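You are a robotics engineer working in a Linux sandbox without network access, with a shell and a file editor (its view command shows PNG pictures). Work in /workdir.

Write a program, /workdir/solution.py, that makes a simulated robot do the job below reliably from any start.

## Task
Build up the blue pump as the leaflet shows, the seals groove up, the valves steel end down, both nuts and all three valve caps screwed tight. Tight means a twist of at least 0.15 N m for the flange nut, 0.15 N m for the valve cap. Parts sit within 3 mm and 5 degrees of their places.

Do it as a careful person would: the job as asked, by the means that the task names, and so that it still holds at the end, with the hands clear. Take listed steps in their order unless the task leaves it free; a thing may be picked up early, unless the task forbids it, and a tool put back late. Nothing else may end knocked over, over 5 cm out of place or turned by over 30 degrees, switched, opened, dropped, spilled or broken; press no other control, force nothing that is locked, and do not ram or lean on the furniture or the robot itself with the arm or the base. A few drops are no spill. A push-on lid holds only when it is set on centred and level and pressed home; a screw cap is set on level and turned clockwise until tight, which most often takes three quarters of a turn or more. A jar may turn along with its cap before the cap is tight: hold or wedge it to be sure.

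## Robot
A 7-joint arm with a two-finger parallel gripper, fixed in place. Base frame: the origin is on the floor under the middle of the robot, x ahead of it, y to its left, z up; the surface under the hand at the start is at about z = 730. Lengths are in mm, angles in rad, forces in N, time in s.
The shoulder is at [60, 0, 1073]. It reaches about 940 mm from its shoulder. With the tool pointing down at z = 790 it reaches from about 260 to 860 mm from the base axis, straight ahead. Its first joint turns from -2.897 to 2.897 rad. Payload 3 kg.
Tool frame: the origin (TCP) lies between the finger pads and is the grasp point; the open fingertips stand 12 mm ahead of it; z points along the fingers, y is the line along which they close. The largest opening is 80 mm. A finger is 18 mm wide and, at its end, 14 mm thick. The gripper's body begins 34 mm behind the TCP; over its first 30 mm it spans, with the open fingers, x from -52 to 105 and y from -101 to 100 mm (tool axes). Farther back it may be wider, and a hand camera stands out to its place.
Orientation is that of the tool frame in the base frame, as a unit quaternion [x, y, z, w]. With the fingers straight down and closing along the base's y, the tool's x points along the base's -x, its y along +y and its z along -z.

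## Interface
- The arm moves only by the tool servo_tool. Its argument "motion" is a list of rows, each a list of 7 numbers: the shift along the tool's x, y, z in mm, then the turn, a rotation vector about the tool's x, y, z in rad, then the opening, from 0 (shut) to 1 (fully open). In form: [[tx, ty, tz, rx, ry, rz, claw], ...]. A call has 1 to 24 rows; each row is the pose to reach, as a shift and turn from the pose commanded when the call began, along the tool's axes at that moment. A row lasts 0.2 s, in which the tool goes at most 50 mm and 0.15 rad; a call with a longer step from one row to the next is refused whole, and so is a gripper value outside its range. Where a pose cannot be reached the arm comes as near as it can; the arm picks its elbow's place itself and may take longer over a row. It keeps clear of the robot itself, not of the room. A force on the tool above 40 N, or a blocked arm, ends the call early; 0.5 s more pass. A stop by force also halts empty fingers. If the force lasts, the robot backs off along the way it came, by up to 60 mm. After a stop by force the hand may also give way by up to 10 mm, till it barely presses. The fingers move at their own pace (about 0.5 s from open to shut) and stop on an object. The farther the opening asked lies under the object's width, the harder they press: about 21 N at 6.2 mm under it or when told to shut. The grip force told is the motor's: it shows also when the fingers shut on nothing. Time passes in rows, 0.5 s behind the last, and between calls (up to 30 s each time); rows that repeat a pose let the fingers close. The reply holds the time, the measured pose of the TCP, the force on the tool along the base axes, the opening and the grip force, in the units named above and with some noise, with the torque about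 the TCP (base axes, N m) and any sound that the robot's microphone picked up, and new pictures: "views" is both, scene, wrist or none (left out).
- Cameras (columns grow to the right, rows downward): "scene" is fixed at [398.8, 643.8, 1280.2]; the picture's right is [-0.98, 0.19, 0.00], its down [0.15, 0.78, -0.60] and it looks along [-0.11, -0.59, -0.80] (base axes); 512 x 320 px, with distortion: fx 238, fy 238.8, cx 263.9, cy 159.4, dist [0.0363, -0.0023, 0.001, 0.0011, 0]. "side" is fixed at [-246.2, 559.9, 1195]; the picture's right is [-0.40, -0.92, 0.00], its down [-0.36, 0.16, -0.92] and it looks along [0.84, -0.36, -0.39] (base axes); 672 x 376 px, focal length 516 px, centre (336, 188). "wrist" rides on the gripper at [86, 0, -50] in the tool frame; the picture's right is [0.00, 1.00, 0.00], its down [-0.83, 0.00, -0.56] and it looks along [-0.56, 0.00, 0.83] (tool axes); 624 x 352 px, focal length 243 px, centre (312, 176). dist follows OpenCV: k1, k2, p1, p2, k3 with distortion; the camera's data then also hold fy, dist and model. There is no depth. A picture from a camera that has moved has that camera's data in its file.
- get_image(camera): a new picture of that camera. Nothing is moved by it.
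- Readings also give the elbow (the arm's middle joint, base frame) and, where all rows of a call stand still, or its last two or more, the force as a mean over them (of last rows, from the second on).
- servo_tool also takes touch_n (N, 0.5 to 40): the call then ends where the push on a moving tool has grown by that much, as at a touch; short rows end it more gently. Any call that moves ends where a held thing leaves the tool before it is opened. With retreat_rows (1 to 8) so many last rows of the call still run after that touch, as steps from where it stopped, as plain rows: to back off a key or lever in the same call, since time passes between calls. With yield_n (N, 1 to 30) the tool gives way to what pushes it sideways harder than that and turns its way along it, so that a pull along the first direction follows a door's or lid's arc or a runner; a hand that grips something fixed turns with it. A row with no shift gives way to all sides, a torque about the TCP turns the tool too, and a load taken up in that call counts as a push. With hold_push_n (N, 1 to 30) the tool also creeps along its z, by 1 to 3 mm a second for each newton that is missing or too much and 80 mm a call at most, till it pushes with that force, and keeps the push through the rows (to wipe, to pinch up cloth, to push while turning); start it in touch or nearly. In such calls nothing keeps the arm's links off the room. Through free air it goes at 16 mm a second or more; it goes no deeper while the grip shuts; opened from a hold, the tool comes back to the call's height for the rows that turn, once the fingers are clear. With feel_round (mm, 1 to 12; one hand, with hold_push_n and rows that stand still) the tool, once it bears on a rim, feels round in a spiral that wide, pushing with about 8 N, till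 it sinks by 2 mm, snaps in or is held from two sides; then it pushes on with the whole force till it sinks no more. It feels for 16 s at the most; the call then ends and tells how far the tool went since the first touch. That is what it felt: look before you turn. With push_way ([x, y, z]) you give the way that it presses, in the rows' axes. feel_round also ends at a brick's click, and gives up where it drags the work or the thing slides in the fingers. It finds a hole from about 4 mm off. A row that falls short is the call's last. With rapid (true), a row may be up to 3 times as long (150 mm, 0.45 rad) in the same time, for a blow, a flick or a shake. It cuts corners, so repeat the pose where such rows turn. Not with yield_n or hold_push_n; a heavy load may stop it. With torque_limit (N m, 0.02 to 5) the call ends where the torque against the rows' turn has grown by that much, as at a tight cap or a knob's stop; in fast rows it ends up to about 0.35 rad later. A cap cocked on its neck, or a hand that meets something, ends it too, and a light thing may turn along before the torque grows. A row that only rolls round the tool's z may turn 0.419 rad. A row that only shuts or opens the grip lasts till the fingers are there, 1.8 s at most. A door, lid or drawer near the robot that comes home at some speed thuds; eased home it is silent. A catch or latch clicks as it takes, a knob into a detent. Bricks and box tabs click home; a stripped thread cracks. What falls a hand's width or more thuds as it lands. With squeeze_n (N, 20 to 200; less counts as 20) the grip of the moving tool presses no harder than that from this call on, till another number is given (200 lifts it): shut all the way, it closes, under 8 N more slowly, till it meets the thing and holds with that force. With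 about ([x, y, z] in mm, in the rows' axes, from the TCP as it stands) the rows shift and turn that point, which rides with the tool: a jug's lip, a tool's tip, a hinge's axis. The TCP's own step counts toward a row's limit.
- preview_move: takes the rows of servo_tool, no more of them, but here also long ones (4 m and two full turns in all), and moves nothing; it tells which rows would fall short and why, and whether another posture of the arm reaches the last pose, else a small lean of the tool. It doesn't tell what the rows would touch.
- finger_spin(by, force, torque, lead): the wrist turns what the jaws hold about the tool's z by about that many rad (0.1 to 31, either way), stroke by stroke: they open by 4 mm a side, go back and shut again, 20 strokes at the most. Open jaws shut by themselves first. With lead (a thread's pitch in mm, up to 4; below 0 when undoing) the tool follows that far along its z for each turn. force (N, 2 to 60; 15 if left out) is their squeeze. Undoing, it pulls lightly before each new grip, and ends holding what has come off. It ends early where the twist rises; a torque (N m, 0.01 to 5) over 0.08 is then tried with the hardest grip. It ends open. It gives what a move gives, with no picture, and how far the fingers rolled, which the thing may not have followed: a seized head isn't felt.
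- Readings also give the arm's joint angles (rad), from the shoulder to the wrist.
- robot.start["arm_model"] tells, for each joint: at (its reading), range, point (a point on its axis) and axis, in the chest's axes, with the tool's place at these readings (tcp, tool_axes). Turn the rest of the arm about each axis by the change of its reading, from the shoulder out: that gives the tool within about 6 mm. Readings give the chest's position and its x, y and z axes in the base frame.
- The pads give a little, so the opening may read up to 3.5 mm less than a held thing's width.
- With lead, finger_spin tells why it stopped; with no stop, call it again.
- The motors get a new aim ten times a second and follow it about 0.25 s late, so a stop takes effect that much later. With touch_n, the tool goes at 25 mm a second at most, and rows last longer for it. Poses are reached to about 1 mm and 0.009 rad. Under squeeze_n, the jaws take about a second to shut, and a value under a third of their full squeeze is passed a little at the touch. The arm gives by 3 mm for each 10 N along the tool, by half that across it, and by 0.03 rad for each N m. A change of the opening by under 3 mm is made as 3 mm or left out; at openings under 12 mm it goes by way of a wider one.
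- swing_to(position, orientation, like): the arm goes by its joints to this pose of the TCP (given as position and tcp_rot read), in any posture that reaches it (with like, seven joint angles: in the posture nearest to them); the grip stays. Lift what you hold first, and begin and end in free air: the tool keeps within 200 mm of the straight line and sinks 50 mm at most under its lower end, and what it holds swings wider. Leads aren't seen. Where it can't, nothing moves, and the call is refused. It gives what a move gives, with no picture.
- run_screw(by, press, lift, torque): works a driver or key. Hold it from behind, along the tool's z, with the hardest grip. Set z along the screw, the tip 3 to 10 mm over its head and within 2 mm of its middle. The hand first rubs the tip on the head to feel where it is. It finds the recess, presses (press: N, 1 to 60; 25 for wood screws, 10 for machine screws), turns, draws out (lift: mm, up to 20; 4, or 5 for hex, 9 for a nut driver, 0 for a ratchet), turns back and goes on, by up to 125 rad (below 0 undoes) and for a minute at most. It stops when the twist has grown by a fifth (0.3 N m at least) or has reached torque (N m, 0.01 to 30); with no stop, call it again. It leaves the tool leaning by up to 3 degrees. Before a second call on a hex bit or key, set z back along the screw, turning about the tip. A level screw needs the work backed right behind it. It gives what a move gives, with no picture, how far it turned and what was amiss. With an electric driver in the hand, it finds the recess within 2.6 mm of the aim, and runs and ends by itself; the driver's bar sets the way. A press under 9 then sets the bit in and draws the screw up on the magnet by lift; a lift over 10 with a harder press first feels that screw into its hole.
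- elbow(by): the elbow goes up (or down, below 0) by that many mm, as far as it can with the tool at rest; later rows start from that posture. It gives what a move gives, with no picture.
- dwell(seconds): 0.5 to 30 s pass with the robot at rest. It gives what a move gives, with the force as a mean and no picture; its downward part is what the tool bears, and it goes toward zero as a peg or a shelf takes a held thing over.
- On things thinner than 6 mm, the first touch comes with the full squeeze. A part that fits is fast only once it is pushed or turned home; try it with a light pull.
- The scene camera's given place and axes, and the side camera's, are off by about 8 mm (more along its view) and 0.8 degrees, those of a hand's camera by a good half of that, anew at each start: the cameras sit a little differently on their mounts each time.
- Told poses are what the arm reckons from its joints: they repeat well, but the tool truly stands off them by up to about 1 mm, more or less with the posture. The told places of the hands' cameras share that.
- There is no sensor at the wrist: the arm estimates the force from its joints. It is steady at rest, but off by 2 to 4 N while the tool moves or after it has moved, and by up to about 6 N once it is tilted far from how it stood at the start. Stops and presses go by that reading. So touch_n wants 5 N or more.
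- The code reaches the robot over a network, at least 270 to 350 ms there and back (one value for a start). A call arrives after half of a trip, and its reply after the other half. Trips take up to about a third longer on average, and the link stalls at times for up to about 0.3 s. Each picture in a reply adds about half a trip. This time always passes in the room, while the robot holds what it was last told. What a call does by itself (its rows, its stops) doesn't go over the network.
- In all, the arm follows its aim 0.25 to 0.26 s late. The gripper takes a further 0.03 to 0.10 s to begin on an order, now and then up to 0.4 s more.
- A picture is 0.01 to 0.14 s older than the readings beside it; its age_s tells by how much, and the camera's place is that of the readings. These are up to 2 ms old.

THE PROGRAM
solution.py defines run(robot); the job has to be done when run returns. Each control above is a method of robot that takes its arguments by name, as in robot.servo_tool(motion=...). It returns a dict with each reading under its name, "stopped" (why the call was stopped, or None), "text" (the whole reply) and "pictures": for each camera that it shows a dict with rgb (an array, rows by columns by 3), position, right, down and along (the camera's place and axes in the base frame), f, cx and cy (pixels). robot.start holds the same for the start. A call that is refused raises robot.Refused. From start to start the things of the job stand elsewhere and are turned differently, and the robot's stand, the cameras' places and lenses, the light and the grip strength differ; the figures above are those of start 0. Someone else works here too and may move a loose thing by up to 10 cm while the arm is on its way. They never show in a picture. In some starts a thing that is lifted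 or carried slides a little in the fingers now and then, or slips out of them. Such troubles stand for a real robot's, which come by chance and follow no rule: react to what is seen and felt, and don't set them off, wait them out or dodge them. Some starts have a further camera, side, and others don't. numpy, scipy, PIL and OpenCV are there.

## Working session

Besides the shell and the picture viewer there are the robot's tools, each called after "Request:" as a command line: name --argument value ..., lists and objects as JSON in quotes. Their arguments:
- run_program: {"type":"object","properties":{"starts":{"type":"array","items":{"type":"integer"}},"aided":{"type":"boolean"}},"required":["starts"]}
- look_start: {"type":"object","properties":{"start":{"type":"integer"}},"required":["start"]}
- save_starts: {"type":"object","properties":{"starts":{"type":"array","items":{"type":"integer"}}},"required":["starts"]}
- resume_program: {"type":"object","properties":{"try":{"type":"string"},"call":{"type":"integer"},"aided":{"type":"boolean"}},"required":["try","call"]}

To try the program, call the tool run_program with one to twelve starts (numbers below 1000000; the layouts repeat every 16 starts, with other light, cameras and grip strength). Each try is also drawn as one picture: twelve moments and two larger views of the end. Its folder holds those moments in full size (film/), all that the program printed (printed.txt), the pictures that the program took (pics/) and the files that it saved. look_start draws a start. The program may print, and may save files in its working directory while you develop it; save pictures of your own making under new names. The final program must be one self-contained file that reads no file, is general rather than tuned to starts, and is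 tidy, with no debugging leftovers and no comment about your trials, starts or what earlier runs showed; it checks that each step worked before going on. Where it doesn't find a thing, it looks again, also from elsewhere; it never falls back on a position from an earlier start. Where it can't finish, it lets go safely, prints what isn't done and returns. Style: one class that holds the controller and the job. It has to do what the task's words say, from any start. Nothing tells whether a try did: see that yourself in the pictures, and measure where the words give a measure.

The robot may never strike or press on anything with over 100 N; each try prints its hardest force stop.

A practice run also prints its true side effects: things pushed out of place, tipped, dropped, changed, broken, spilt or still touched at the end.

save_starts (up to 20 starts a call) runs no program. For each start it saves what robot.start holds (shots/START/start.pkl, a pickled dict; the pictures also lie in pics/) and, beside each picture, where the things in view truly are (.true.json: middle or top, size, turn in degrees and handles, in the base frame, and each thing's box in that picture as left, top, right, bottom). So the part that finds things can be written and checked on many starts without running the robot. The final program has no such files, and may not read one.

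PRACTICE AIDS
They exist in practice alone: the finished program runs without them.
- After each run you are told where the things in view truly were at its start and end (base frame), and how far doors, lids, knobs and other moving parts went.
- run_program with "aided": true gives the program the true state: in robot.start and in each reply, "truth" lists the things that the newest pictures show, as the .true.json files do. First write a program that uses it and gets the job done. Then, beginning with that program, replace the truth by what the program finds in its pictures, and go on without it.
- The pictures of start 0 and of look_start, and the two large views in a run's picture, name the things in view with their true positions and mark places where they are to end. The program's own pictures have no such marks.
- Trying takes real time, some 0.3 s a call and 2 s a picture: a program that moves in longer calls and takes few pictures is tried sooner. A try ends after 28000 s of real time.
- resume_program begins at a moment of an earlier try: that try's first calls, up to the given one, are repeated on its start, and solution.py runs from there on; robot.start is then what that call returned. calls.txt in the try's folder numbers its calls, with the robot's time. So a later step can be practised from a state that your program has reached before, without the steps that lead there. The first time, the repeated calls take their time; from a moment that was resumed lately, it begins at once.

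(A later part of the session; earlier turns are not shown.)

Request:
run_program --starts '[54,56,59,58,55,69,76,62,77,73]' --aided false

```text
start 54: the program ran to its end; ended at 2385 s after 1011 calls; force stops 0; side effects: none; picture: runs/050_start54/film.png
truly, at the start (base frame, mm): alloy pump head middle [430.0, -301.0, 755.0], turned -137.0 degrees; hollow dowel middle [672.0, -352.0, 736.0], turned 158.0 degrees; hollow dowel middle [611.0, -365.0, 736.0], turned 168.0 degrees; seal retainer middle [380.0, -243.0, 735.0], turned 56.0 degrees; cup seal middle [579.0, -279.0, 734.0], turned 130.0 degrees; cage valve middle [288.0, -395.0, 742.0], turned -103.0 degrees; seal retainer middle [169.0, -440.0, 735.0], turned 126.0 degrees; cup seal middle [593.0, -513.0, 734.0], turned -82.0 degrees; cage valve middle [297.0, -628.0, 742.0], turned -118.0 degrees; seal retainer middle [532.0, -559.0, 735.0], turned -113.0 degrees; cup seal middle [720.0, -455.0, 734.0], turned 108.0 degrees; cage valve middle [432.0, -646.0, 742.0], turned -75.0 degrees; flange nut middle [235.0, -601.0, 737.0], turned -84.0 degrees; flange nut middle [332.0, -692.0, 737.0], turned 110.0 degrees; valve cap middle [295.0, -477.0, 739.0], turned -98.0 degrees; valve cap middle [195.0, -553.0, 739.0], turned -134.0 degrees
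truly, at the end (base frame, mm): alloy pump head middle [442.0, -471.0, 818.0], turned -135.0 degrees; hollow dowel middle [377.0, -536.0, 800.0], turned -172.0 degrees; hollow dowel middle [507.0, -406.0, 800.0], turned -132.0 degrees; seal retainer middle [477.0, -435.0, 799.0], turned -33.0 degrees; cup seal middle [406.0, -506.0, 808.0], turned -171.0 degrees; cage valve middle [477.0, -435.0, 839.0], turned -168.0 degrees; seal retainer middle [407.0, -506.0, 799.0], turned -159.0 degrees; cup seal middle [442.0, -470.0, 808.0], turned 38.0 degrees; cage valve middle [442.0, -470.0, 839.0], turned -67.0 degrees; seal retainer middle [442.0, -471.0, 799.0], turned -38.0 degrees; cup seal middle [477.0, -435.0, 808.0], turned -167.0 degrees; cage valve middle [406.0, -506.0, 839.0], turned -10.0 degrees; flange nut middle [377.0, -535.0, 850.0], turned -30.0 degrees; flange nut middle [507.0, -405.0, 850.0], turned 92.0 degrees; valve cap middle [442.0, -471.0, 848.0], turned -14.0 degrees; valve cap middle [406.0, -506.0, 848.0], turned -75.0 degrees

start 56: the program ran to its end; ended at 3494 s after 1722 calls; force stops 0; side effects: none; picture: runs/050_start56/film.png
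truly, at the start (base frame, mm): alloy pump head middle [316.0, 345.0, 755.0], turned -66.0 degrees; hollow dowel middle [473.0, 531.0, 736.0], turned 74.0 degrees; hollow dowel middle [379.0, 600.0, 736.0], turned -83.0 degrees; seal retainer middle [296.0, 558.0, 735.0], turned 2.0 degrees; cup seal middle [280.0, 242.0, 734.0], turned 20.0 degrees; cage valve middle [456.0, 194.0, 742.0], turned -56.0 degrees; seal retainer middle [177.0, 463.0, 735.0], turned -155.0 degrees; cup seal middle [541.0, 493.0, 734.0], turned -45.0 degrees; cage valve middle [411.0, 253.0, 742.0], turned -133.0 degrees; seal retainer middle [108.0, 493.0, 735.0], turned -161.0 degrees; cup seal middle [413.0, 540.0, 734.0], turned 3.0 degrees; cage valve middle [580.0, 371.0, 742.0], turned 137.0 degrees; flange nut middle [579.0, 441.0, 737.0], turned -172.0 degrees; flange nut middle [548.0, 263.0, 737.0], turned -146.0 degrees; valve cap middle [419.0, 162.0, 739.0], turned -64.0 degrees; valve cap middle [457.0, 286.0, 739.0], turned -104.0 degrees
truly, at the end (base frame, mm): alloy pump head middle [435.0, 406.0, 818.0], turned -45.0 degrees; hollow dowel middle [370.0, 472.0, 800.0], turned 140.0 degrees; hollow dowel middle [500.0, 341.0, 800.0], turned -7.0 degrees; seal retainer middle [435.0, 406.0, 799.0], turned 42.0 degrees; cup seal middle [400.0, 442.0, 808.0], turned -77.0 degrees; cage valve middle [435.0, 406.0, 839.0], turned -1.0 degrees; seal retainer middle [470.0, 371.0, 799.0], turned -140.0 degrees; cup seal middle [470.0, 371.0, 808.0], turned 38.0 degrees; cage valve middle [471.0, 371.0, 839.0], turned -74.0 degrees; seal retainer middle [400.0, 442.0, 799.0], turned 87.0 degrees; cup seal middle [435.0, 406.0, 808.0], turned -144.0 degrees; flange nut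 middle [370.0, 472.0, 850.0], turned -118.0 degrees; flange nut middle [500.0, 342.0, 850.0], turned 1.0 degrees; valve cap middle [435.0, 406.0, 848.0], turned 136.0 degrees; valve cap middle [400.0, 441.0, 848.0], turned 1.0 degrees; valve cap middle [471.0, 371.0, 848.0], turned -165.0 degrees

start 59: the program ran to its end; ended at 1821 s after 810 calls; force stops 0; side effects: none; picture: runs/050_start59/film.png
truly, at the start (base frame, mm): alloy pump head middle [335.0, 267.0, 755.0], turned 159.0 degrees; hollow dowel middle [322.0, 625.0, 736.0], turned -156.0 degrees; hollow dowel middle [535.0, 475.0, 736.0], turned -163.0 degrees; seal retainer middle [193.0, 491.0, 735.0], turned -11.0 degrees; cup seal middle [187.0, 374.0, 734.0], turned 149.0 degrees; cage valve middle [518.0, 182.0, 742.0], turned -27.0 degrees; seal retainer middle [499.0, 548.0, 735.0], turned -31.0 degrees; cup seal middle [360.0, 519.0, 734.0], turned -79.0 degrees; cage valve middle [482.0, 204.0, 742.0], turned -36.0 degrees; seal retainer middle [285.0, 467.0, 735.0], turned -2.0 degrees; cup seal middle [584.0, 406.0, 734.0], turned -133.0 degrees; cage valve middle [705.0, 367.0, 742.0], turned -95.0 degrees; flange nut middle [736.0, 246.0, 737.0], turned 140.0 degrees; flange nut middle [646.0, 422.0, 737.0], turned 94.0 degrees; valve cap middle [629.0, 76.0, 739.0], turned -75.0 degrees; valve cap middle [562.0, 148.0, 739.0], turned 169.0 degrees
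truly, at the end (base frame, mm): alloy pump head middle [471.0, 371.0, 818.0], turned 135.0 degrees; hollow dowel middle [535.0, 306.0, 800.0], turned -135.0 degrees; hollow dowel middle [405.0, 437.0, 800.0], turned 137.0 degrees; seal retainer middle [506.0, 336.0, 799.0], turned 5.0 degrees; cup seal middle [506.0, 336.0, 808.0], turned 166.0 degrees; cage valve middle [435.0, 407.0, 839.0], turned 9.0 degrees; seal retainer middle [435.0, 407.0, 799.0], turned 34.0 degrees; cup seal middle [471.0, 371.0, 808.0], turned -106.0 degrees; seal retainer middle [470.0, 372.0, 799.0], turned 19.0 degrees; cup seal middle [435.0, 407.0, 808.0], turned 156.0 degrees; cage valve middle [506.0, 336.0, 839.0], turned -34.0 degrees; flange nut middle [405.0, 436.0, 850.0], turned -61.0 degrees; flange nut middle [535.0, 306.0, 850.0], turned 179.0 degrees; valve cap middle [435.0, 407.0, 848.0], turned 135.0 degrees; valve cap middle [506.0, 336.0, 848.0], turned -105.0 degrees; valve cap middle [471.0, 371.0, 848.0], turned -105.0 degrees

start 58: the program ran to its end; ended at 1991 s after 915 calls; force stops 0; side effects: none; picture: runs/050_start58/film.png
truly, at the start (base frame, mm): alloy pump head middle [446.0, -134.0, 755.0], turned -95.0 degrees; hollow dowel middle [455.0, 92.0, 736.0], turned 12.0 degrees; hollow dowel middle [373.0, -116.0, 736.0], turned -102.0 degrees; seal retainer middle [374.0, -203.0, 735.0], turned -5.0 degrees; cup seal middle [376.0, -9.0, 734.0], turned 70.0 degrees; cage valve middle [434.0, -311.0, 742.0], turned -93.0 degrees; seal retainer middle [627.0, -256.0, 735.0], turned 148.0 degrees; cup seal middle [665.0, -74.0, 734.0], turned 161.0 degrees; cage valve middle [508.0, -319.0, 742.0], turned -30.0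 degrees; seal retainer middle [661.0, -135.0, 735.0], turned -41.0 degrees; cup seal middle [654.0, -18.0, 734.0], turned -177.0 degrees; cage valve middle [650.0, -308.0, 742.0], turned -75.0 degrees; flange nut middle [654.0, -197.0, 737.0], turned -175.0 degrees; flange nut middle [745.0, -459.0, 737.0], turned -17.0 degrees; valve cap middle [354.0, -397.0, 739.0], turned -8.0 degrees; valve cap middle [415.0, -425.0, 739.0], turned -95.0 degrees
truly, at the end (base frame, mm): alloy pump head middle [546.0, -170.0, 818.0], turned -90.0 degrees; hollow dowel middle [545.0, -262.0, 800.0], turned 42.0 degrees; hollow dowel middle [545.0, -78.0, 800.0], turned -12.0 degrees; seal retainer middle [545.0, -220.0, 799.0], turned 67.0 degrees; cup seal middle [545.0, -170.0, 808.0], turned 157.0 degrees; cage valve middle [545.0, -220.0, 839.0], turned -7.0 degrees; seal retainer middle [545.0, -120.0, 799.0], turned 88.0 degrees; cup seal middle [545.0, -120.0, 808.0], turned -157.0 degrees; cage valve middle [545.0, -120.0, 839.0], turned -30.0 degrees; seal retainer middle [545.0, -170.0, 799.0], turned -91.0 degrees; cup seal middle [545.0, -220.0, 808.0], turned -155.0 degrees; cage valve middle [545.0, -170.0, 839.0], turned -5.0 degrees; flange nut middle [545.0, -262.0, 850.0], turned 75.0 degrees; flange nut middle [545.0, -78.0, 850.0], turned -162.0 degrees; valve cap middle [546.0, -220.0, 848.0], turned 91.0 degrees; valve cap middle [545.0, -120.0, 848.0], turned 29.0 degrees

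start 55: the program ran to its end; ended at 1826 s after 840 calls; force stops 2, the hardest at 40 N; side effects: none; picture: runs/050_start55/film.png
truly, at the start (base frame, mm): alloy pump head middle [366.0, -81.0, 755.0], turned -101.0 degrees; hollow dowel middle [657.0, -182.0, 736.0], turned -29.0 degrees; hollow dowel middle [479.0, 179.0, 736.0], turned 80.0 degrees; seal retainer middle [368.0, 172.0, 735.0], turned -3.0 degrees; cup seal middle [429.0, 161.0, 734.0], turned -139.0 degrees; cage valve middle [339.0, -262.0, 742.0], turned 15.0 degrees; seal retainer middle [312.0, 165.0, 735.0], turned 145.0 degrees; cup seal middle [594.0, -133.0, 734.0], turned -108.0 degrees; cage valve middle [490.0, -262.0, 742.0], turned 50.0 degrees; seal retainer middle [505.0, 103.0, 735.0], turned 130.0 degrees; cup seal middle [597.0, 229.0, 734.0], turned 106.0 degrees; cage valve middle [579.0, -84.0, 742.0], turned 38.0 degrees; flange nut middle [539.0, -340.0, 737.0], turned 16.0 degrees; flange nut middle [651.0, -126.0, 737.0], turned -61.0 degrees; valve cap middle [284.0, -113.0, 739.0], turned -77.0 degrees; valve cap middle [391.0, -308.0, 739.0], turned -57.0 degrees
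truly, at the end (base frame, mm): alloy pump head middle [496.0, -70.0, 818.0], turned -90.0 degrees; hollow dowel middle [495.0, 22.0, 800.0], turned 45.0 degrees; hollow dowel middle [495.0, -162.0, 800.0], turned 112.0 degrees; seal retainer middle [495.0, -120.0, 799.0], turned 53.0 degrees; cup seal middle [495.0, -120.0, 808.0], turned -120.0 degrees; cage valve middle [496.0, -120.0, 839.0], turned 103.0 degrees; seal retainer middle [495.0, -70.0, 799.0], turned 155.0 degrees; cage valve middle [495.0, -70.0, 839.0], turned 95.0 degrees; seal retainer middle [495.0, -20.0, 799.0], turned -75.0 degrees; cup seal middle [495.0, -70.0, 808.0], turned 116.0 degrees; cage valve middle [496.0, -20.0, 839.0], turned -27.0 degrees; flange nut middle [495.0, -162.0, 850.0], turned -163.0 degrees; flange nut middle [495.0, 22.0, 850.0], turned 19.0 degrees; valve cap middle [496.0, -20.0, 848.0], turned 30.0 degrees; valve cap middle [496.0, -120.0, 848.0], turned 31.0 degrees; valve cap middle [496.0, -70.0, 848.0], turned 31.0 degrees

start 69: the program ran to its end; ended at 2039 s after 967 calls; force stops 0; side effects: none; picture: runs/050_start69/film.png
truly, at the start (base frame, mm): alloy pump head middle [490.0, -95.0, 755.0], turned -75.0 degrees; hollow dowel middle [468.0, 138.0, 736.0], turned -140.0 degrees; hollow dowel middle [404.0, -21.0, 736.0], turned -105.0 degrees; seal retainer middle [702.0, -211.0, 735.0], turned 141.0 degrees; cup seal middle [417.0, 94.0, 734.0], turned 137.0 degrees; cage valve middle [515.0, -381.0, 742.0], turned -74.0 degrees; seal retainer middle [397.0, 34.0, 735.0], turned -119.0 degrees; cup seal middle [678.0, -89.0, 734.0], turned 15.0 degrees; cage valve middle [582.0, -378.0, 742.0], turned -93.0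 degrees; seal retainer middle [557.0, 104.0, 735.0], turned -111.0 degrees; cup seal middle [649.0, -8.0, 734.0], turned -89.0 degrees; cage valve middle [533.0, -344.0, 742.0], turned 151.0 degrees; flange nut middle [681.0, -286.0, 737.0], turned -27.0 degrees; flange nut middle [697.0, -383.0, 737.0], turned 79.0 degrees; valve cap middle [416.0, -366.0, 739.0], turned 51.0 degrees; valve cap middle [639.0, -387.0, 739.0], turned -73.0 degrees
truly, at the end (base frame, mm): alloy pump head middle [595.0, -169.0, 818.0], turned -90.0 degrees; hollow dowel middle [595.0, -78.0, 800.0], turned -110.0 degrees; hollow dowel middle [595.0, -262.0, 800.0], turned 9.0 degrees; seal retainer middle [595.0, -120.0, 799.0], turned 71.0 degrees; cup seal middle [595.0, -220.0, 808.0], turned 178.0 degrees; cage valve middle [595.0, -219.0, 839.0], turned -24.0 degrees; seal retainer middle [595.0, -170.0, 799.0], turned -134.0 degrees; cup seal middle [595.0, -120.0, 808.0], turned -38.0 degrees; cage valve middle [595.0, -119.0, 839.0], turned -38.0 degrees; seal retainer middle [595.0, -220.0, 799.0], turned -90.0 degrees; cup seal middle [595.0, -170.0, 808.0], turned -5.0 degrees; cage valve middle [595.0, -169.0, 839.0], turned -118.0 degrees; flange nut middle [595.0, -78.0, 850.0], turned -102.0 degrees; flange nut middle [595.0, -262.0, 850.0], turned 135.0 degrees; valve cap middle [595.0, -219.0, 848.0], turned 151.0 degrees; valve cap middle [595.0, -169.0, 848.0], turned -29.0 degrees

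start 76: the program ran to its end; ended at 2155 s after 962 calls; force stops 0; side effects: none; picture: runs/050_start76/film.png
truly, at the start (base frame, mm): alloy pump head middle [360.0, 151.0, 755.0], turned -65.0 degrees; hollow dowel middle [294.0, 522.0, 736.0], turned 141.0 degrees; hollow dowel middle [215.0, 401.0, 736.0], turned -180.0 degrees; seal retainer middle [329.0, 342.0, 735.0], turned 34.0 degrees; cup seal middle [282.0, 312.0, 734.0], turned -100.0 degrees; cage valve middle [486.0, 72.0, 742.0], turned -56.0 degrees; seal retainer middle [268.0, 422.0, 735.0], turned 169.0 degrees; cup seal middle [366.0, 551.0, 734.0], turned 82.0 degrees; cage valve middle [529.0, 142.0, 742.0], turned -6.0 degrees; seal retainer middle [423.0, 233.0, 735.0], turned 141.0 degrees; cup seal middle [513.0, 381.0, 734.0], turned 53.0 degrees; cage valve middle [662.0, 300.0, 742.0], turned -29.0 degrees; flange nut middle [589.0, 372.0, 737.0], turned 178.0 degrees; flange nut middle [763.0, 170.0, 737.0], turned 101.0 degrees; valve cap middle [609.0, -4.0, 739.0], turned -133.0 degrees; valve cap middle [591.0, 55.0, 739.0], turned -32.0 degrees
truly, at the end (base frame, mm): alloy pump head middle [471.0, 300.0, 818.0], turned -45.0 degrees; hollow dowel middle [536.0, 235.0, 800.0], turned 146.0 degrees; hollow dowel middle [406.0, 365.0, 800.0], turned 150.0 degrees; seal retainer middle [471.0, 301.0, 799.0], turned 126.0 degrees; cup seal middle [470.0, 300.0, 808.0], turned -6.0 degrees; cage valve middle [507.0, 264.0, 839.0], turned 23.0 degrees; seal retainer middle [506.0, 265.0, 799.0], turned -165.0 degrees; cup seal middle [506.0, 265.0, 808.0], turned 113.0 degrees; cage valve middle [471.0, 300.0, 839.0], turned 74.0 degrees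; seal retainer middle [435.0, 336.0, 799.0], turned -135.0 degrees; cup seal middle [435.0, 336.0, 808.0], turned -32.0 degrees; cage valve middle [436.0, 336.0, 839.0], turned 57.0 degrees; flange nut middle [535.0, 235.0, 850.0], turned -117.0 degrees; flange nut middle [405.0, 366.0, 850.0], turned -55.0 degrees; valve cap middle [436.0, 336.0, 848.0], turned 75.0 degrees; valve cap middle [506.0, 265.0, 848.0], turned 134.0 degrees

start 62: the program ran to its end; ended at 1896 s after 833 calls; force stops 0; side effects: none; picture: runs/050_start62/film.png
truly, at the start (base frame, mm): alloy pump head middle [445.0, 205.0, 755.0], turned -45.0 degrees; hollow dowel middle [603.0, 374.0, 736.0], turned 62.0 degrees; hollow dowel middle [334.0, 477.0, 736.0], turned -135.0 degrees; seal retainer middle [361.0, 381.0, 735.0], turned -48.0 degrees; cup seal middle [248.0, 301.0, 734.0], turned 125.0 degrees; cage valve middle [638.0, 18.0, 742.0], turned -45.0 degrees; seal retainer middle [348.0, 216.0, 735.0], turned -31.0 degrees; cup seal middle [476.0, 459.0, 734.0], turned 159.0 degrees; cage valve middle [702.0, 145.0, 742.0], turned 29.0 degrees; seal retainer middle [224.0, 388.0, 735.0], turned -3.0 degrees; cup seal middle [651.0, 345.0, 734.0], turned -39.0 degrees; cage valve middle [677.0, 217.0, 742.0], turned -44.0 degrees; flange nut middle [776.0, 186.0, 737.0], turned -93.0 degrees; flange nut middle [869.0, 238.0, 737.0], turned 32.0 degrees; valve cap middle [425.0, 118.0, 739.0], turned 58.0 degrees; valve cap middle [643.0, 189.0, 739.0], turned 108.0 degrees
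truly, at the end (base frame, mm): alloy pump head middle [541.0, 300.0, 818.0], turned -45.0 degrees; hollow dowel middle [476.0, 366.0, 800.0], turned -12.0 degrees; hollow dowel middle [606.0, 235.0, 800.0], turned -109.0 degrees; seal retainer middle [541.0, 300.0, 799.0], turned -38.0 degrees; cup seal middle [576.0, 265.0, 808.0], turned 156.0 degrees; cage valve middle [542.0, 300.0, 839.0], turned 101.0 degrees; seal retainer middle [506.0, 336.0, 799.0], turned 59.0 degrees; cup seal middle [541.0, 300.0, 808.0], turned 163.0 degrees; cage valve middle [577.0, 265.0, 839.0], turned 80.0 degrees; seal retainer middle [577.0, 265.0, 799.0], turned 22.0 degrees; cup seal middle [506.0, 336.0, 808.0], turned -107.0 degrees; flange nut middle [606.0, 235.0, 850.0], turned -63.0 degrees; flange nut middle [476.0, 366.0, 850.0], turned -120.0 degrees; valve cap middle [577.0, 265.0, 848.0], turned 135.0 degrees; valve cap middle [506.0, 336.0, 848.0], turned -165.0 degrees; valve cap middle [541.0, 300.0, 848.0], turned -45.0 degrees

start 77: the program ran to its end; ended at 2347 s after 1133 calls; force stops 1, the hardest at 50 N; side effects: none; picture: runs/050_start77/film.png
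truly, at the start (base frame, mm): alloy pump head middle [326.0, 271.0, 755.0], turned -42.0 degrees; hollow dowel middle [544.0, 312.0, 736.0], turned 15.0 degrees; hollow dowel middle [318.0, 363.0, 736.0], turned -180.0 degrees; seal retainer middle [157.0, 407.0, 735.0], turned -63.0 degrees; cup seal middle [54.0, 439.0, 734.0], turned -47.0 degrees; cage valve middle [502.0, 150.0, 742.0], turned -15.0 degrees; seal retainer middle [319.0, 675.0, 735.0], turned 178.0 degrees; cup seal middle [288.0, 623.0, 734.0], turned 138.0 degrees; cage valve middle [490.0, 223.0, 742.0], turned -20.0 degrees; seal retainer middle [258.0, 471.0, 735.0], turned 151.0 degrees; cup seal middle [412.0, 578.0, 734.0], turned 106.0 degrees; cage valve middle [551.0, 233.0, 742.0], turned -4.0 degrees; flange nut middle [538.0, 99.0, 737.0], turned 40.0 degrees; flange nut middle [598.0, 369.0, 737.0], turned -28.0 degrees; valve cap middle [347.0, 149.0, 739.0], turned -122.0 degrees; valve cap middle [587.0, 199.0, 739.0], turned 43.0 degrees
truly, at the end (base frame, mm): alloy pump head middle [400.0, 371.0, 818.0], turned -45.0 degrees; hollow dowel middle [335.0, 437.0, 800.0], turned -144.0 degrees; seal retainer middle [400.0, 371.0, 799.0], turned 72.0 degrees; cup seal middle [400.0, 371.0, 808.0], turned -48.0 degrees; cage valve middle [435.0, 336.0, 839.0], turned 56.0 degrees; seal retainer middle [435.0, 336.0, 799.0], turned -102.0 degrees; cup seal middle [435.0, 336.0, 808.0], turned 159.0 degrees; cage valve middle [400.0, 372.0, 839.0], turned 41.0 degrees; seal retainer middle [364.0, 407.0, 799.0], turned -74.0 degrees; cup seal middle [364.0, 407.0, 808.0], turned 172.0 degrees; cage valve middle [364.0, 407.0, 839.0], turned 21.0 degrees; flange nut middle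 [334.0, 436.0, 850.0], turned 166.0 degrees; flange nut middle [465.0, 306.0, 850.0], turned 1.0 degrees; valve cap middle [435.0, 336.0, 848.0], turned -45.0 degrees; valve cap middle [400.0, 371.0, 848.0], turned -164.0 degrees; valve cap middle [364.0, 407.0, 848.0], turned -45.0 degrees

start 73: the program ran to its end; ended at 2101 s after 972 calls; force stops 0; side effects: none; picture: runs/050_start73/film.png
truly, at the start (base frame, mm): alloy pump head middle [304.0, 409.0, 755.0], turned -175.0 degrees; hollow dowel middle [84.0, 612.0, 736.0], turned -134.0 degrees; hollow dowel middle [80.0, 512.0, 736.0], turned -94.0 degrees; seal retainer middle [161.0, 442.0, 735.0], turned 177.0 degrees; cup seal middle [128.0, 366.0, 734.0], turned 111.0 degrees; cage valve middle [521.0, 495.0, 742.0], turned 13.0 degrees; seal retainer middle [282.0, 477.0, 735.0], turned -177.0 degrees; cup seal middle [121.0, 543.0, 734.0], turned -2.0 degrees; cage valve middle [507.0, 440.0, 742.0], turned 64.0 degrees; seal retainer middle [359.0, 655.0, 735.0], turned -93.0 degrees; cup seal middle [224.0, 685.0, 734.0], turned -109.0 degrees; cage valve middle [415.0, 643.0, 742.0], turned -107.0 degrees; flange nut middle [464.0, 628.0, 737.0], turned 132.0 degrees; flange nut middle [304.0, 657.0, 737.0], turned 123.0 degrees; valve cap middle [582.0, 451.0, 739.0], turned -62.0 degrees; valve cap middle [426.0, 472.0, 739.0], turned 18.0 degrees
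truly, at the end (base frame, mm): alloy pump head middle [321.0, 545.0, 818.0], turned -180.0 degrees; hollow dowel middle [413.0, 545.0, 800.0], turned -89.0 degrees; hollow dowel middle [228.0, 545.0, 800.0], turned -100.0 degrees; seal retainer middle [371.0, 545.0, 799.0], turned 176.0 degrees; cup seal middle [371.0, 545.0, 808.0], turned 162.0 degrees; cage valve middle [321.0, 545.0, 839.0], turned 83.0 degrees; seal retainer middle [270.0, 545.0, 799.0], turned -157.0 degrees; cup seal middle [320.0, 545.0, 808.0], turned 38.0 degrees; cage valve middle [370.0, 545.0, 839.0], turned 173.0 degrees; seal retainer middle [320.0, 545.0, 799.0], turned -148.0 degrees; cup seal middle [270.0, 545.0, 808.0], turned -58.0 degrees; cage valve middle [270.0, 545.0, 839.0], turned -152.0 degrees; flange nut middle [228.0, 545.0, 850.0], turned 45.0 degrees; valve cap middle [321.0, 545.0, 848.0], turned 122.0 degrees; valve cap middle [271.0, 545.0, 848.0], turned 121.0 degrees; valve cap middle [371.0, 545.0, 848.0], turned -119.0 degrees
```

```bash
cd /workdir; cat st.py; for r in runs/050_*; do echo "== $r: $(cat $r/printed.txt | head -3)"; grep -E "!!|FAILED|MISSED|RIM|REFUSED|regrip|inspect|draw|tipping" $r/out.txt | cut -c1-170 | head -24; done
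```

```text
import re,sys,glob,numpy as np,collections
np.set_printoptions(precision=2,suppress=True,linewidth=200)
H=collections.defaultdict(list); E=collections.defaultdict(list)
for f in sorted(sum([glob.glob(f'runs/{p}*/out.txt') for p in sys.argv[1:]],[])):
    kind=None; shut=None
    for l in open(f):
        if l.startswith('pick'): kind=l.split()[2]; shut=None; lean='[0. 0. 0.]' not in l and '[0 0 0]' not in l
        m=re.match(r'\s+inhand (\w+) #(\d+) w (\S+) f (\S+) tool \[(.*?)\] tilt (\d+)',l)
        if m:
            v=np.array(m[5].split(),float)
            if m[1]=='shut': shut=v; t0=int(m[6])
            else:
                if m[1]=='hover': H[kind].append(v)
                if shut is not None and (np.linalg.norm(v-shut)>2.2 or int(m[6])>4): print(f.split('/')[1],kind,m[1],m[2],'w',m[3],'slide',v-shut,'tilt',t0,m[6])
        if 'left the tool' in l and kind!='seal': print(f.split('/')[1],kind,l.strip()[:80])
        if 'sound' in l: print(f.split('/')[1],kind,l.strip()[:80])
        if l.startswith('  refind'):
            m=re.search(r'str (\S+) share (\S+) true \[(.*?)\].*est \[(.*?)\]',l)
            if m:
                e=np.array(m[4].split(),float)-np.array(m[3].split(','),float)[:2]
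                if np.linalg.norm(e)<5: E[kind].append((float(m[1]),float(m[2]),np.linalg.norm(e)))
                else: print(f.split('/')[1],kind,'moved',e,m[1],m[2])
for k,v in H.items():
    v=np.array(v); e=np.array(E[k]); print(k,len(v),'mean',v.mean(0),'sd',v.std(0),'max|x|',abs(v[:,0]).max(),' refind min str/share',e.min(0)[:2],'err mean/max',e[:,2].mean().round(2),e[:,2].max().round(2))
== runs/050_start54: 
  MISSED 0.0 14.8
inspect 188 [ 334.34 -295.24] 4 ('retainer', 0.0, array([ 334.33, -294.91]), np.float64(0.0), np.float64(0.79)) None
  !! 393 [220.9, -439.2, 743.4] 25.8 stopped in row 4: the held thing left the tool; the commanded pose is 
  regrip 25.6
== runs/050_start55: 
  !! reach 135 [338.3, 114.6, 906.9] [2.798, 0.634, -2.203, 2.971, 0.771, 0.749, -1.532]
  !! reach 136 [337.8, 115.2, 906.7] [2.798, 0.634, -2.204, 2.971, 0.775, 0.752, -1.534]
  !! 226 [495.1, -119.8, 823.8] 20.7 stopped in row 15: the force on the tool passed its limit at 40 N (the
  !! 227 [495.0, -119.9, 823.3] 20.7 stopped in row 3: the force on the tool passed its limit at 40 N (the 
  !! 297 [495.4, -20.3, 827.7] 26.4 stopped in row 3: the held thing left the tool; the commanded pose is 
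== runs/050_start56: 
  !! 152 [108.2, 493.9, 758.7] 0.0 stopped in row 3: the held thing left the tool; the commanded pose is 
inspect 193 [108.16 494.77] 3 ('retainer', 0.0, array([108.  , 495.14]), np.float64(0.0), np.float64(0.74)) None
  !! 303 [209.6, 344.4, 744.4] 26.1 stopped in row 5: the held thing left the tool; the commanded pose is 
  !! 332 [412.7, 541.6, 746.2] 21.4 stopped in row 4: the held thing left the tool; the commanded pose is 
  !! 542 [279.8, 242.8, 744.3] 25.6 stopped in row 4: the held thing left the tool; the commanded pose is 
  regrip 25.6
  !! 549 [279.4, 313.7, 904.6] 26.3 stopped in row 9: the held thing left the tool; the commanded pose is 
  !! 573 [278.1, 515.6, 743.8] 21.6 stopped in row 5: the held thing left the tool; the commanded pose is 
inspect 619 [278.44 516.16] 4 ('seal', 0.0, array([278.19, 516.08]), np.float64(0.0), np.float64(0.79)) None
  !! 688 [548.4, 264.2, 905.4] 0.0 stopped in row 5: the held thing left the tool; the commanded pose is 
  !! sound 688 heard: thud
FAILED nut -92.0 698
inspect 741 [518.89 286.73] 4 ('nut', 3.14, array([518.69, 284.03]), np.float64(0.0), np.float64(0.85)) None
inspect 810 [280.68 365.96] 4 ('nut', 3.14, array([279.46, 367.22]), np.float64(0.0), np.float64(0.83)) None
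inspect 869 [ 35.99 383.94] 3 None None
inspect 886 [297.74 312.25] 4 ('nut', 3.14, array([294.56, 314.56]), np.float64(0.0), np.float64(0.8)) None
inspect 948 [283.51 365.97] 4 ('nut', 3.14, array([282.67, 365.84]), np.float64(0.0), np.float64(0.75)) None
inspect 1012 [283.51 365.97] 4 ('nut', 3.14, array([281.4 , 366.87]), np.float64(0.0), np.float64(0.8)) None
inspect 1074 [278.52 371.33] 4 ('nut', 3.14, array([277.14, 368.4 ]), np.float64(0.0), np.float64(0.73)) None
inspect 1141 [248.13 381.46] 4 ('nut', 1.88, array([247.13, 381.18]), np.float64(2.99), np.float64(0.42)) None
inspect 1209 [316.93 317.09] 4 ('nut', 0.0, array([316.94, 317.04]), np.float64(0.01), np.float64(0.68)) None
== runs/050_start58: 
inspect 163 [ 324.3  -137.42] 4 ('retainer', 0.0, array([ 323.37, -138.37]), np.float64(0.0), np.float64(0.76)) None
  !! 285 [654.1, -18.2, 743.8] 25.9 stopped in row 2: the held thing left the tool; the commanded pose is 
  !! 320 [375.8, -9.8, 743.9] 26.2 stopped in row 5: the held thing left the tool; the commanded pose is 
  !! 351 [664.9, -74.6, 743.8] 26.0 stopped in row 5: the held thing left the tool; the commanded pose is 
== runs/050_start59: 
  !! 220 [360.3, 520.1, 743.6] 25.9 stopped in row 2: the held thing left the tool; the commanded pose is 
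  !! 250 [583.8, 407.1, 743.3] 26.2 stopped in row 4: the held thing left the tool; the commanded pose is 
== runs/050_start62: 
  RIM (0, 0) 819.4
  RIM (1.3, 0) 819.6
  !! 191 [248.4, 300.4, 743.5] 25.9 stopped in row 4: the held thing left the tool; the commanded pose is 
  regrip 25.2
  !! 267 [651.3, 345.2, 743.9] 23.7 stopped in row 4: the held thing left the tool; the commanded pose is 
== runs/050_start69: 
inspect 154 [545.98  23.63] 4 ('retainer', 0.0, array([545.97,  23.82]), np.float64(0.0), np.float64(0.66)) None
  !! 267 [646.6, -6.9, 743.5] 24.9 stopped in row 2: the held thing left the tool; the commanded pose is 
  regrip 24.9
  !! 279 [594.5, -169.2, 828.7] 26.2 stopped in row 3: the held thing left the tool; the commanded pose is 
  !! 302 [678.0, -88.1, 744.9] 26.0 stopped in row 4: the held thing left the tool; the commanded pose is 
  !! 324 [416.9, -194.8, 743.5] 24.9 stopped in row 2: the held thing left the tool; the commanded pose is 
  regrip 24.9
  RIM (0, 0) 855.1
  RIM (1.3, 0) 855.1
  RIM (-1.3, 0) 858.1
  RIM (2.6, 0) 857.8
  RIM (-2.6, 0) 859.8
  RIM (0, 1) 855.0
  RIM (0, -1) 857.7
  RIM (3.9, 0) 860.1
  RIM (-3.9, 0) 859.9
FAILED nut -92.0 483
== runs/050_start73: 
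  !! 131 [161.2, 441.2, 758.7] 0.0 stopped in row 3: the held thing left the tool; the commanded pose is 
inspect 176 [160.6  440.59] 4 ('retainer', 0.0, array([161.87, 441.92]), np.float64(0.0), np.float64(0.69)) None
  !! 331 [120.8, 541.3, 743.8] 26.2 stopped in row 5: the held thing left the tool; the commanded pose is 
  !! 360 [224.4, 683.2, 742.9] 25.7 stopped in row 4: the held thing left the tool; the commanded pose is 
inspect 666 [519.77 354.14] 3 ('valve', 0.0, array([520.26, 355.15]), np.float64(0.0), np.float64(0.64)) None
  RIM (0, 0) 836.7
  RIM (0, 0) 836.8
== runs/050_start76: 
  RIM (0, 0) 818.5
  !! 249 [365.3, 551.6, 743.7] 21.7 stopped in row 4: the held thing left the tool; the commanded pose is 
  !! 280 [282.8, 312.3, 743.7] 21.9 stopped in row 3: the held thing left the tool; the commanded pose is 
  !! 322 [512.9, 382.1, 743.6] 21.5 stopped in row 3: the held thing left the tool; the commanded pose is 
  RIM (0, 0) 855.2
  RIM (1.3, 0) 855.4
  RIM (0, 0) 855.1
  RIM (1.3, 0) 856.6
== runs/050_start77: 
  RIM (0, 0) 855.0
  !! 123 [318.3, 363.4, 836.9] 41.6 stopped in row 5: the force on the tool passed its limit at 50 N (the 
  !! 148 [417.9, 467.2, 930.5] 0.0 stopped in row 4: the held thing left the tool; the commanded pose is 
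inspect 169 [318.61 363.5 ] 4 ('dowel', 0.0, array([318. , 363.6]), np.float64(0.0), np.float64(0.52)) None
  !! 227 [283.5, 383.7, 904.8] 31.0 stopped in row 5: the arm was blocked; the commanded pose is now the m
  !! 229 [292.3, 387.4, 841.0] 31.0 stopped in row 1: the arm was blocked (forearm on something outside); 
  !! 230 [311.6, 380.9, 840.8] 31.0 stopped in row 1: the arm was blocked (forearm on something outside); 
  !! 231 [314.1, 380.9, 841.6] 31.0 stopped in row 1: the arm was blocked (forearm on something outside); 
  !! 232 [315.4, 381.5, 842.1] 31.0 stopped in row 1: the arm was blocked (forearm on something outside); 
  !! 233 [316.9, 381.4, 841.4] 31.0 stopped in row 1: the arm was blocked (forearm on something outside); 
  !! 236 [310.7, 390.3, 830.8] 44.0 stopped in row 4: the arm was blocked (forearm on something outside); 
  !! 237 [318.4, 391.5, 836.8] 44.0 stopped in row 3: the arm was blocked; the commanded pose is now the m
  !! 240 [327.2, 393.3, 850.2] 20.0 stopped in row 2: the arm was blocked (forearm on something outside); 
  !! 242 [336.3, 393.3, 850.2] 20.0 stopped in row 1: the arm was blocked (forearm on something outside); 
  !! 243 [343.9, 393.8, 850.4] 20.0 stopped in row 1: the arm was blocked (forearm on something outside); 
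  !! 244 [349.0, 394.2, 850.4] 20.0 stopped in row 1: the arm was blocked (forearm on something outside); 
  !! 245 [358.8, 387.2, 850.5] 20.0 stopped in row 1: the arm was blocked (forearm on something outside); 
  !! 246 [361.7, 386.7, 851.0] 20.0 stopped in row 1: the arm was blocked (forearm on something outside); 
  !! 249 [358.9, 387.1, 841.9] 20.0 stopped in row 2: the arm was blocked (forearm on something outside); 
  !! 250 [359.4, 386.4, 843.4] 44.0 stopped in row 2: the arm was blocked; the commanded pose is now the m
  !! 253 [361.0, 386.2, 849.9] 20.0 stopped in row 2: the arm was blocked (forearm on something outside); 
  !! 255 [360.9, 386.2, 850.2] 20.0 stopped in row 1: the arm was blocked; the commanded pose is now the m
  !! 256 [377.6, 375.5, 850.7] 20.0 stopped in row 1: the arm was blocked; the commanded pose is now the m
  !! 257 [378.8, 374.7, 851.0] 20.0 stopped in row 1: the arm was blocked (forearm on something outside); 
```

View /workdir/runs/050_start77/film.png

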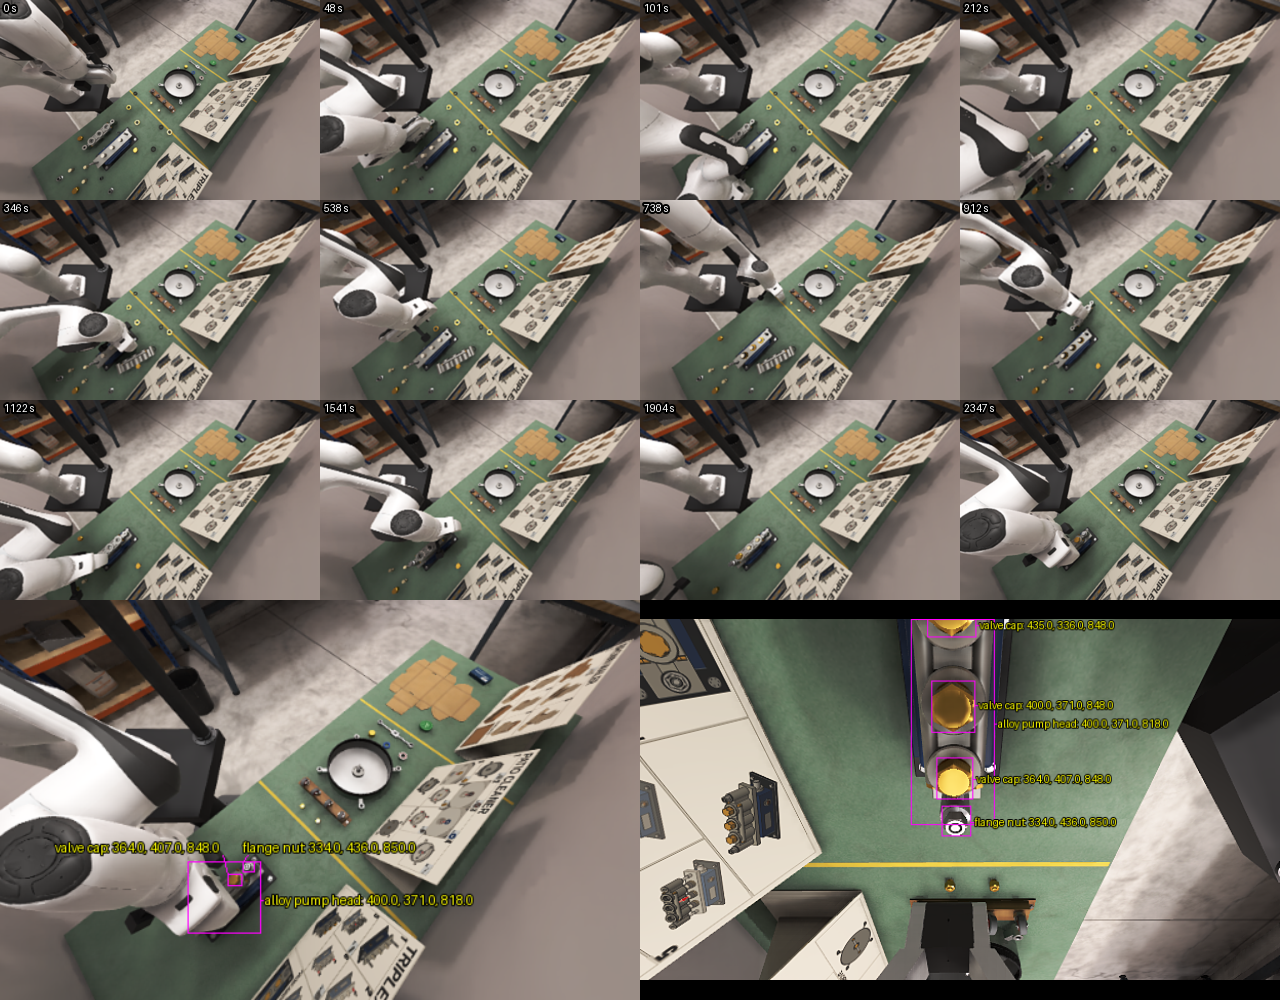

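```bash
cd /workdir; sed -n 7,130p runs/050_start77/out.txt | cut -c1-200
```

```text
head [326.62 271.84 730.     0.     0.     0.84] [0.86, 0.86, 0.33, 0.35, 0.31, 0.33, 0.32, 0.29, 0.46, 0.38]
things hea(327,272) dow(545,312) dow(319,364) val(551,233) val(490,223) val(502,150) sea(54,439) sea(413,579) sea(289,623) ret(319,675) nut(598,370) cap(347,149) cap(587,199) ret(258,472) nut(538,99) 
pick 59 dowel [544.59 311.99] yaw 2.53 [0. 0. 0.] 8.5
   travel [0.01 0.11 0.  ]  [ 0.97  0.59 -0.38  2.09  0.41  0.54 -2.24]
  refind dowel [-0.27 -0.  ] str 0.85 share 0.65 None est [544.32 311.98]
  down [-0.32  0.72 -0.1 ] 
  shut [-0.22  0.12 -0.2 ] 14.0 42.8 
  inhand shut w 14.0 f 42.8
   travel [0.09 0.87 0.2 ]  [ 1.17  0.19 -0.51  2.37  0.16  0.62 -1.82]
  inhand hover w 14.0 f 43.0
   lower 39.5 True [0.5 0.7 0.7]
   lower 39.0 True [ 0.7  0.  -0.2]
  RIM (0, 0) 855.0
   lower -0.2 False [ 0.4  1.1 -0.7]
  seen 0.5
pick 91 head [326.62 271.84] yaw 2.41 [0 0 0] 10
   travel [-0.22  0.76  0.  ]  [ 1.29  0.12 -0.45  2.77  0.23  0.26 -1.78]
  refind head [-0.46  0.37] str 1 share 0.76 None est [326.16 272.21]
  down [ 0.44 -0.41  0.4 ] 
  shut [-0.36  0.09 -0.1 ] 47.2 43.4 
  inhand shut w 47.2 f 43.4
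spots [3, 3, 3, 3, 3, 3, 3, 3, 3, 0]
aside 108 [420.95 155.41 730.  ] 2.36 12
   travel [0.65 0.59 0.  ]  [ 1.16  0.25 -0.63  2.7   0.56  0.28 -2.35]
  inhand aside w 47.2 f 43.3
   lower 1.3 False [-0.3  1.7 -1.9]
   lower 1.3 False [-0.9  1.2  2.8]
pick 121 dowel [318.64 363.54] yaw 0.61 [ 0.08 -0.1   0.  ] 0
  !! 123 [318.3, 363.4, 836.9] 41.6 stopped in row 5: the force on the tool passed its limit at 50 N (the 
   travel [-0.34 -0.14 37.41] stopped in row 5: the force on the tool passed its limit at  [ 1.32  0.18 -0.3   2.64  0.48  0.21 -0.06]
  refind dowel [-1.69  4.58] str 0.28 share 0.49 None est [316.95 368.12]
   travel [-0.51  0.26 -0.1 ]  [ 1.28 -0.05 -0.45  2.54 -0.04  0.65  0.08]
  !! 148 [417.9, 467.2, 930.5] 0.0 stopped in row 4: the held thing left the tool; the commanded pose is 
head merits [0.39, 0.39, 0.39, 0.39, 0.39, 0.39, 0.37, 0.37]
head merits [0.17, 0.17, 0.16, 0.15, 0.14, 0.14, 0.13, 0.13]
head [ 94.51 688.84 730.     0.     0.     0.96] [0.23, 0.26, 0.28, 0.28, 0.26, 0.26, 0.25, 0.25, 0.24, 0.17]
head merits [1.16, 1.12, 1.09, 1.03, 0.97, 0.95, 0.89, 0.86]
head lying [117.04 620.69 730.     0.     0.    -0.79] [0.43, 0.42, 0.4, 0.39, 0.39, 0.39, 0.39, 0.38]
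things val(551,233) val(490,223) val(502,150) sea(54,439) sea(413,579) sea(289,623) ret(319,675) nut(598,370) cap(347,149) cap(587,199) ret(258,472) nut(538,99) ret(158,407) cap(415,478) unk(319,364)1
   travel [ 0.59 -0.7  -0.1 ]  [ 1.08  0.2  -0.12  2.58  0.07  0.36  1.29]
   travel [ 0.19 -0.3  -0.2 ]  [ 1.08  0.29 -0.11  2.56  0.11  0.29  0.09]
   travel [ 0.69 -0.1  -0.3 ]  [ 1.13  0.21 -0.16  2.57  0.09  0.36 -1.08]
   travel [-0.21 -0.2   0.5 ]  [ 1.1   0.29 -0.12  2.56  0.13  0.3  -3.06]
inspect 169 [318.61 363.5 ] 4 ('dowel', 0.0, array([318. , 363.6]), np.float64(0.0), np.float64(0.52)) None
pick 169 dowel [318.  363.6] yaw 0.61 [ 0.  -0.3  0. ] 0
   travel [-0.9  -0.1   0.28]  [ 1.05  0.35 -0.27  2.51 -1.49 -0.03  1.69]
  refind dowel [-0.06 -0.52] str 0.83 share 0.96 None est [317.94 363.08]
  down [ 0.26 -0.28  0.28] 
  shut [ 0.26 -0.38  0.28] 13.8 42.7 
  inhand shut w 13.8 f 42.7
spots [0]
aside 183 [313.49 285.54 730.  ] 6.37 12
   travel [-0.29  0.26  0.3 ]  [ 1.73  0.43 -0.88  2.81 -0.62 -0.18  1.47]
  inhand aside w 13.8 f 43.0
   lower 1.3 False [-0.2 -0.1  1.9]
   lower 1.3 False [ 0.3 -0.5  4.7]
pick 191 dowel [313.3 285.5] yaw 7.5 [0. 0. 0.] 12
   travel [0.5 0.4 0.7]  [ 2.63 -0.6  -2.04  2.64 -1.24  0.56  0.49]
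  refind dowel [1.99 1.22] str 0.73 share 0.88 None est [315.29 286.72]
  down [ 0.01  0.08 -0.2 ] 
  shut [-0.19  0.18 -0.2 ] 14.0 43.1 
  inhand shut w 14.0 f 43.1
   travel [ 0.08 -0.05  0.6 ]  [ 2.79 -0.98 -1.71  2.24 -1.15  1.12 -0.6 ]
  inhand hover w 14.0 f 43.2
   lower 0.5 False [3.1 1.2 1.1]
  seen 0.5
pick 213 retainer [157.85 406.68] yaw 2.09 [0. 0. 0.] 12
   travel [ 0.65  1.22 -0.2 ]  [ 2.86 -1.6  -1.76  2.52 -1.75  1.48  0.14]
  refind retainer [1.81 1.72] str 0.83 share 0.85 None est [159.66 408.4 ]
  down [ 0.64 -0.7  -0.4 ] 
  shut [ 0.24 -0.    0.4 ] 31.0 43.2 
  inhand shut w 31.0 f 43.2
  !! 227 [283.5, 383.7, 904.8] 31.0 stopped in row 5: the arm was blocked; the commanded pose is now the m
   travel [-151.62   47.27   43.4 ] stopped in row 5: the arm was blocked; the commanded pose is [ 2.61 -1.41 -1.5   2.46 -1.41  1.49 -0.31]
  inhand hover w 31.0 f 42.6
  !! 229 [292.3, 387.4, 841.0] 31.0 stopped in row 1: the arm was blocked (forearm on something outside); 
  !! 230 [311.6, 380.9, 840.8] 31.0 stopped in row 1: the arm was blocked (forearm on something outside); 
  !! 231 [314.1, 380.9, 841.6] 31.0 stopped in row 1: the arm was blocked (forearm on something outside); 
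  !! 232 [315.4, 381.5, 842.1] 31.0 stopped in row 1: the arm was blocked (forearm on something outside); 
  !! 233 [316.9, 381.4, 841.4] 31.0 stopped in row 1: the arm was blocked (forearm on something outside); 
   lower 0.8 False [ 0.1  0.2 -0.6]
  !! 236 [310.7, 390.3, 830.8] 44.0 stopped in row 4: the arm was blocked (forearm on something outside); 
  !! 237 [318.4, 391.5, 836.8] 44.0 stopped in row 3: the arm was blocked; the commanded pose is now the m
  seen 0.0
  !! 240 [327.2, 393.3, 850.2] 20.0 stopped in row 2: the arm was blocked (forearm on something outside); 
  !! 242 [336.3, 393.3, 850.2] 20.0 stopped in row 1: the arm was blocked (forearm on something outside); 
  !! 243 [343.9, 393.8, 850.4] 20.0 stopped in row 1: the arm was blocked (forearm on something outside); 
  !! 244 [349.0, 394.2, 850.4] 20.0 stopped in row 1: the arm was blocked (forearm on something outside); 
  !! 245 [358.8, 387.2, 850.5] 20.0 stopped in row 1: the arm was blocked (forearm on something outside); 
  !! 246 [361.7, 386.7, 851.0] 20.0 stopped in row 1: the arm was blocked (forearm on something outside); 
   lower 18.4 True [ 0.1  1.4 -0.1]
   lower 18.3 True [-0.4  1.8 -0.4]
  press 19.3
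  !! 249 [358.9, 387.1, 841.9] 20.0 stopped in row 2: the arm was blocked (forearm on something outside); 
  !! 250 [359.4, 386.4, 843.4] 44.0 stopped in row 2: the arm was blocked; the commanded pose is now the m
  seen 0.12
  !! 253 [361.0, 386.2, 849.9] 20.0 stopped in row 2: the arm was blocked (forearm on something outside); 
  !! 255 [360.9, 386.2, 850.2] 20.0 stopped in row 1: the arm was blocked; the commanded pose is now the m
  !! 256 [377.6, 375.5, 850.7] 20.0 stopped in row 1: the arm was blocked; the commanded pose is now the m
  !! 257 [378.8, 374.7, 851.0] 20.0 stopped in row 1: the arm was blocked (forearm on something outside); 
  !! 258 [378.9, 374.5, 850.9] 20.0 stopped in row 1: the arm was blocked (forearm on something outside); 
  !! 259 [381.6, 372.9, 851.4] 20.0 stopped in row 1: the arm was blocked; the commanded pose is now the m
   lower 18.4 True [-1.4 -0.3  0.6]
   lower 18.4 True [-0.7 -0.2  1.7]
  press 19.4
  !! 263 [382.9, 371.4, 847.3] 44.0 stopped in row 2: the arm was blocked (forearm on something outside); 
  seen 0.16
  !! 266 [399.8, 361.3, 850.7] 20.0 stopped in row 2: the arm was blocked; the commanded pose is now the m
  !! 268 [399.6, 360.8, 850.8] 20.0 stopped in row 1: the arm was blocked (forearm on something outside); 
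  !! 269 [420.4, 347.0, 850.9] 20.0 stopped in row 1: the arm was blocked (forearm on something outside); 
  !! 270 [424.8, 344.4, 851.8] 20.0 stopped in row 1: the arm was blocked (forearm on something outside); 
   lower 0.7 False [ 0.1  0.7 -0.2]
  press None
  seen 0.15
FAILED retainer -50.0 277
   travel [ 0.79 -0.14 -0.4 ]  [ 2.33 -0.57 -1.52  2.48 -0.79  0.87  0.61]
head merits [0.43, 0.43, 0.43, 0.42, 0.42, 0.42, 0.42, 0.41]
head merits [0.2, 0.18, 0.17, 0.17, 0.15, 0.14, 0.14, 0.14]
head [ 48.88 639.11 730.     0.     0.     0.74] [0.24, 0.24, 0.32, 0.3, 0.31, 0.33, 0.28, 0.32, 0.11, 0.14]
head merits [1.29, 1.23, 1.22, 1.18, 1.13, 1.12, 1.11, 1.08]
head lying [459.28 487.89 730.     0.     0.     3.6 ] [0.66, 0.66, 0.6, 0.57, 0.5, 0.49, 0.48, 0.45]
things val(551,233) val(490,223) val(502,150) sea(54,439) sea(413,579) sea(289,623) ret(319,675) nut(598,370) cap(347,149) cap(587,199) ret(258,472) nut(538,99) cap(415,478) hea(459,488) unk(295,346) 
   travel [ 0.17 -0.12 -0.3 ]  [ 1.02  0.25 -0.04  2.65  0.06  0.24  1.71]
   travel [ 1.17 -0.02 -0.4 ]  [ 1.09  0.34 -0.09  2.62  0.14  0.19  0.09]
```

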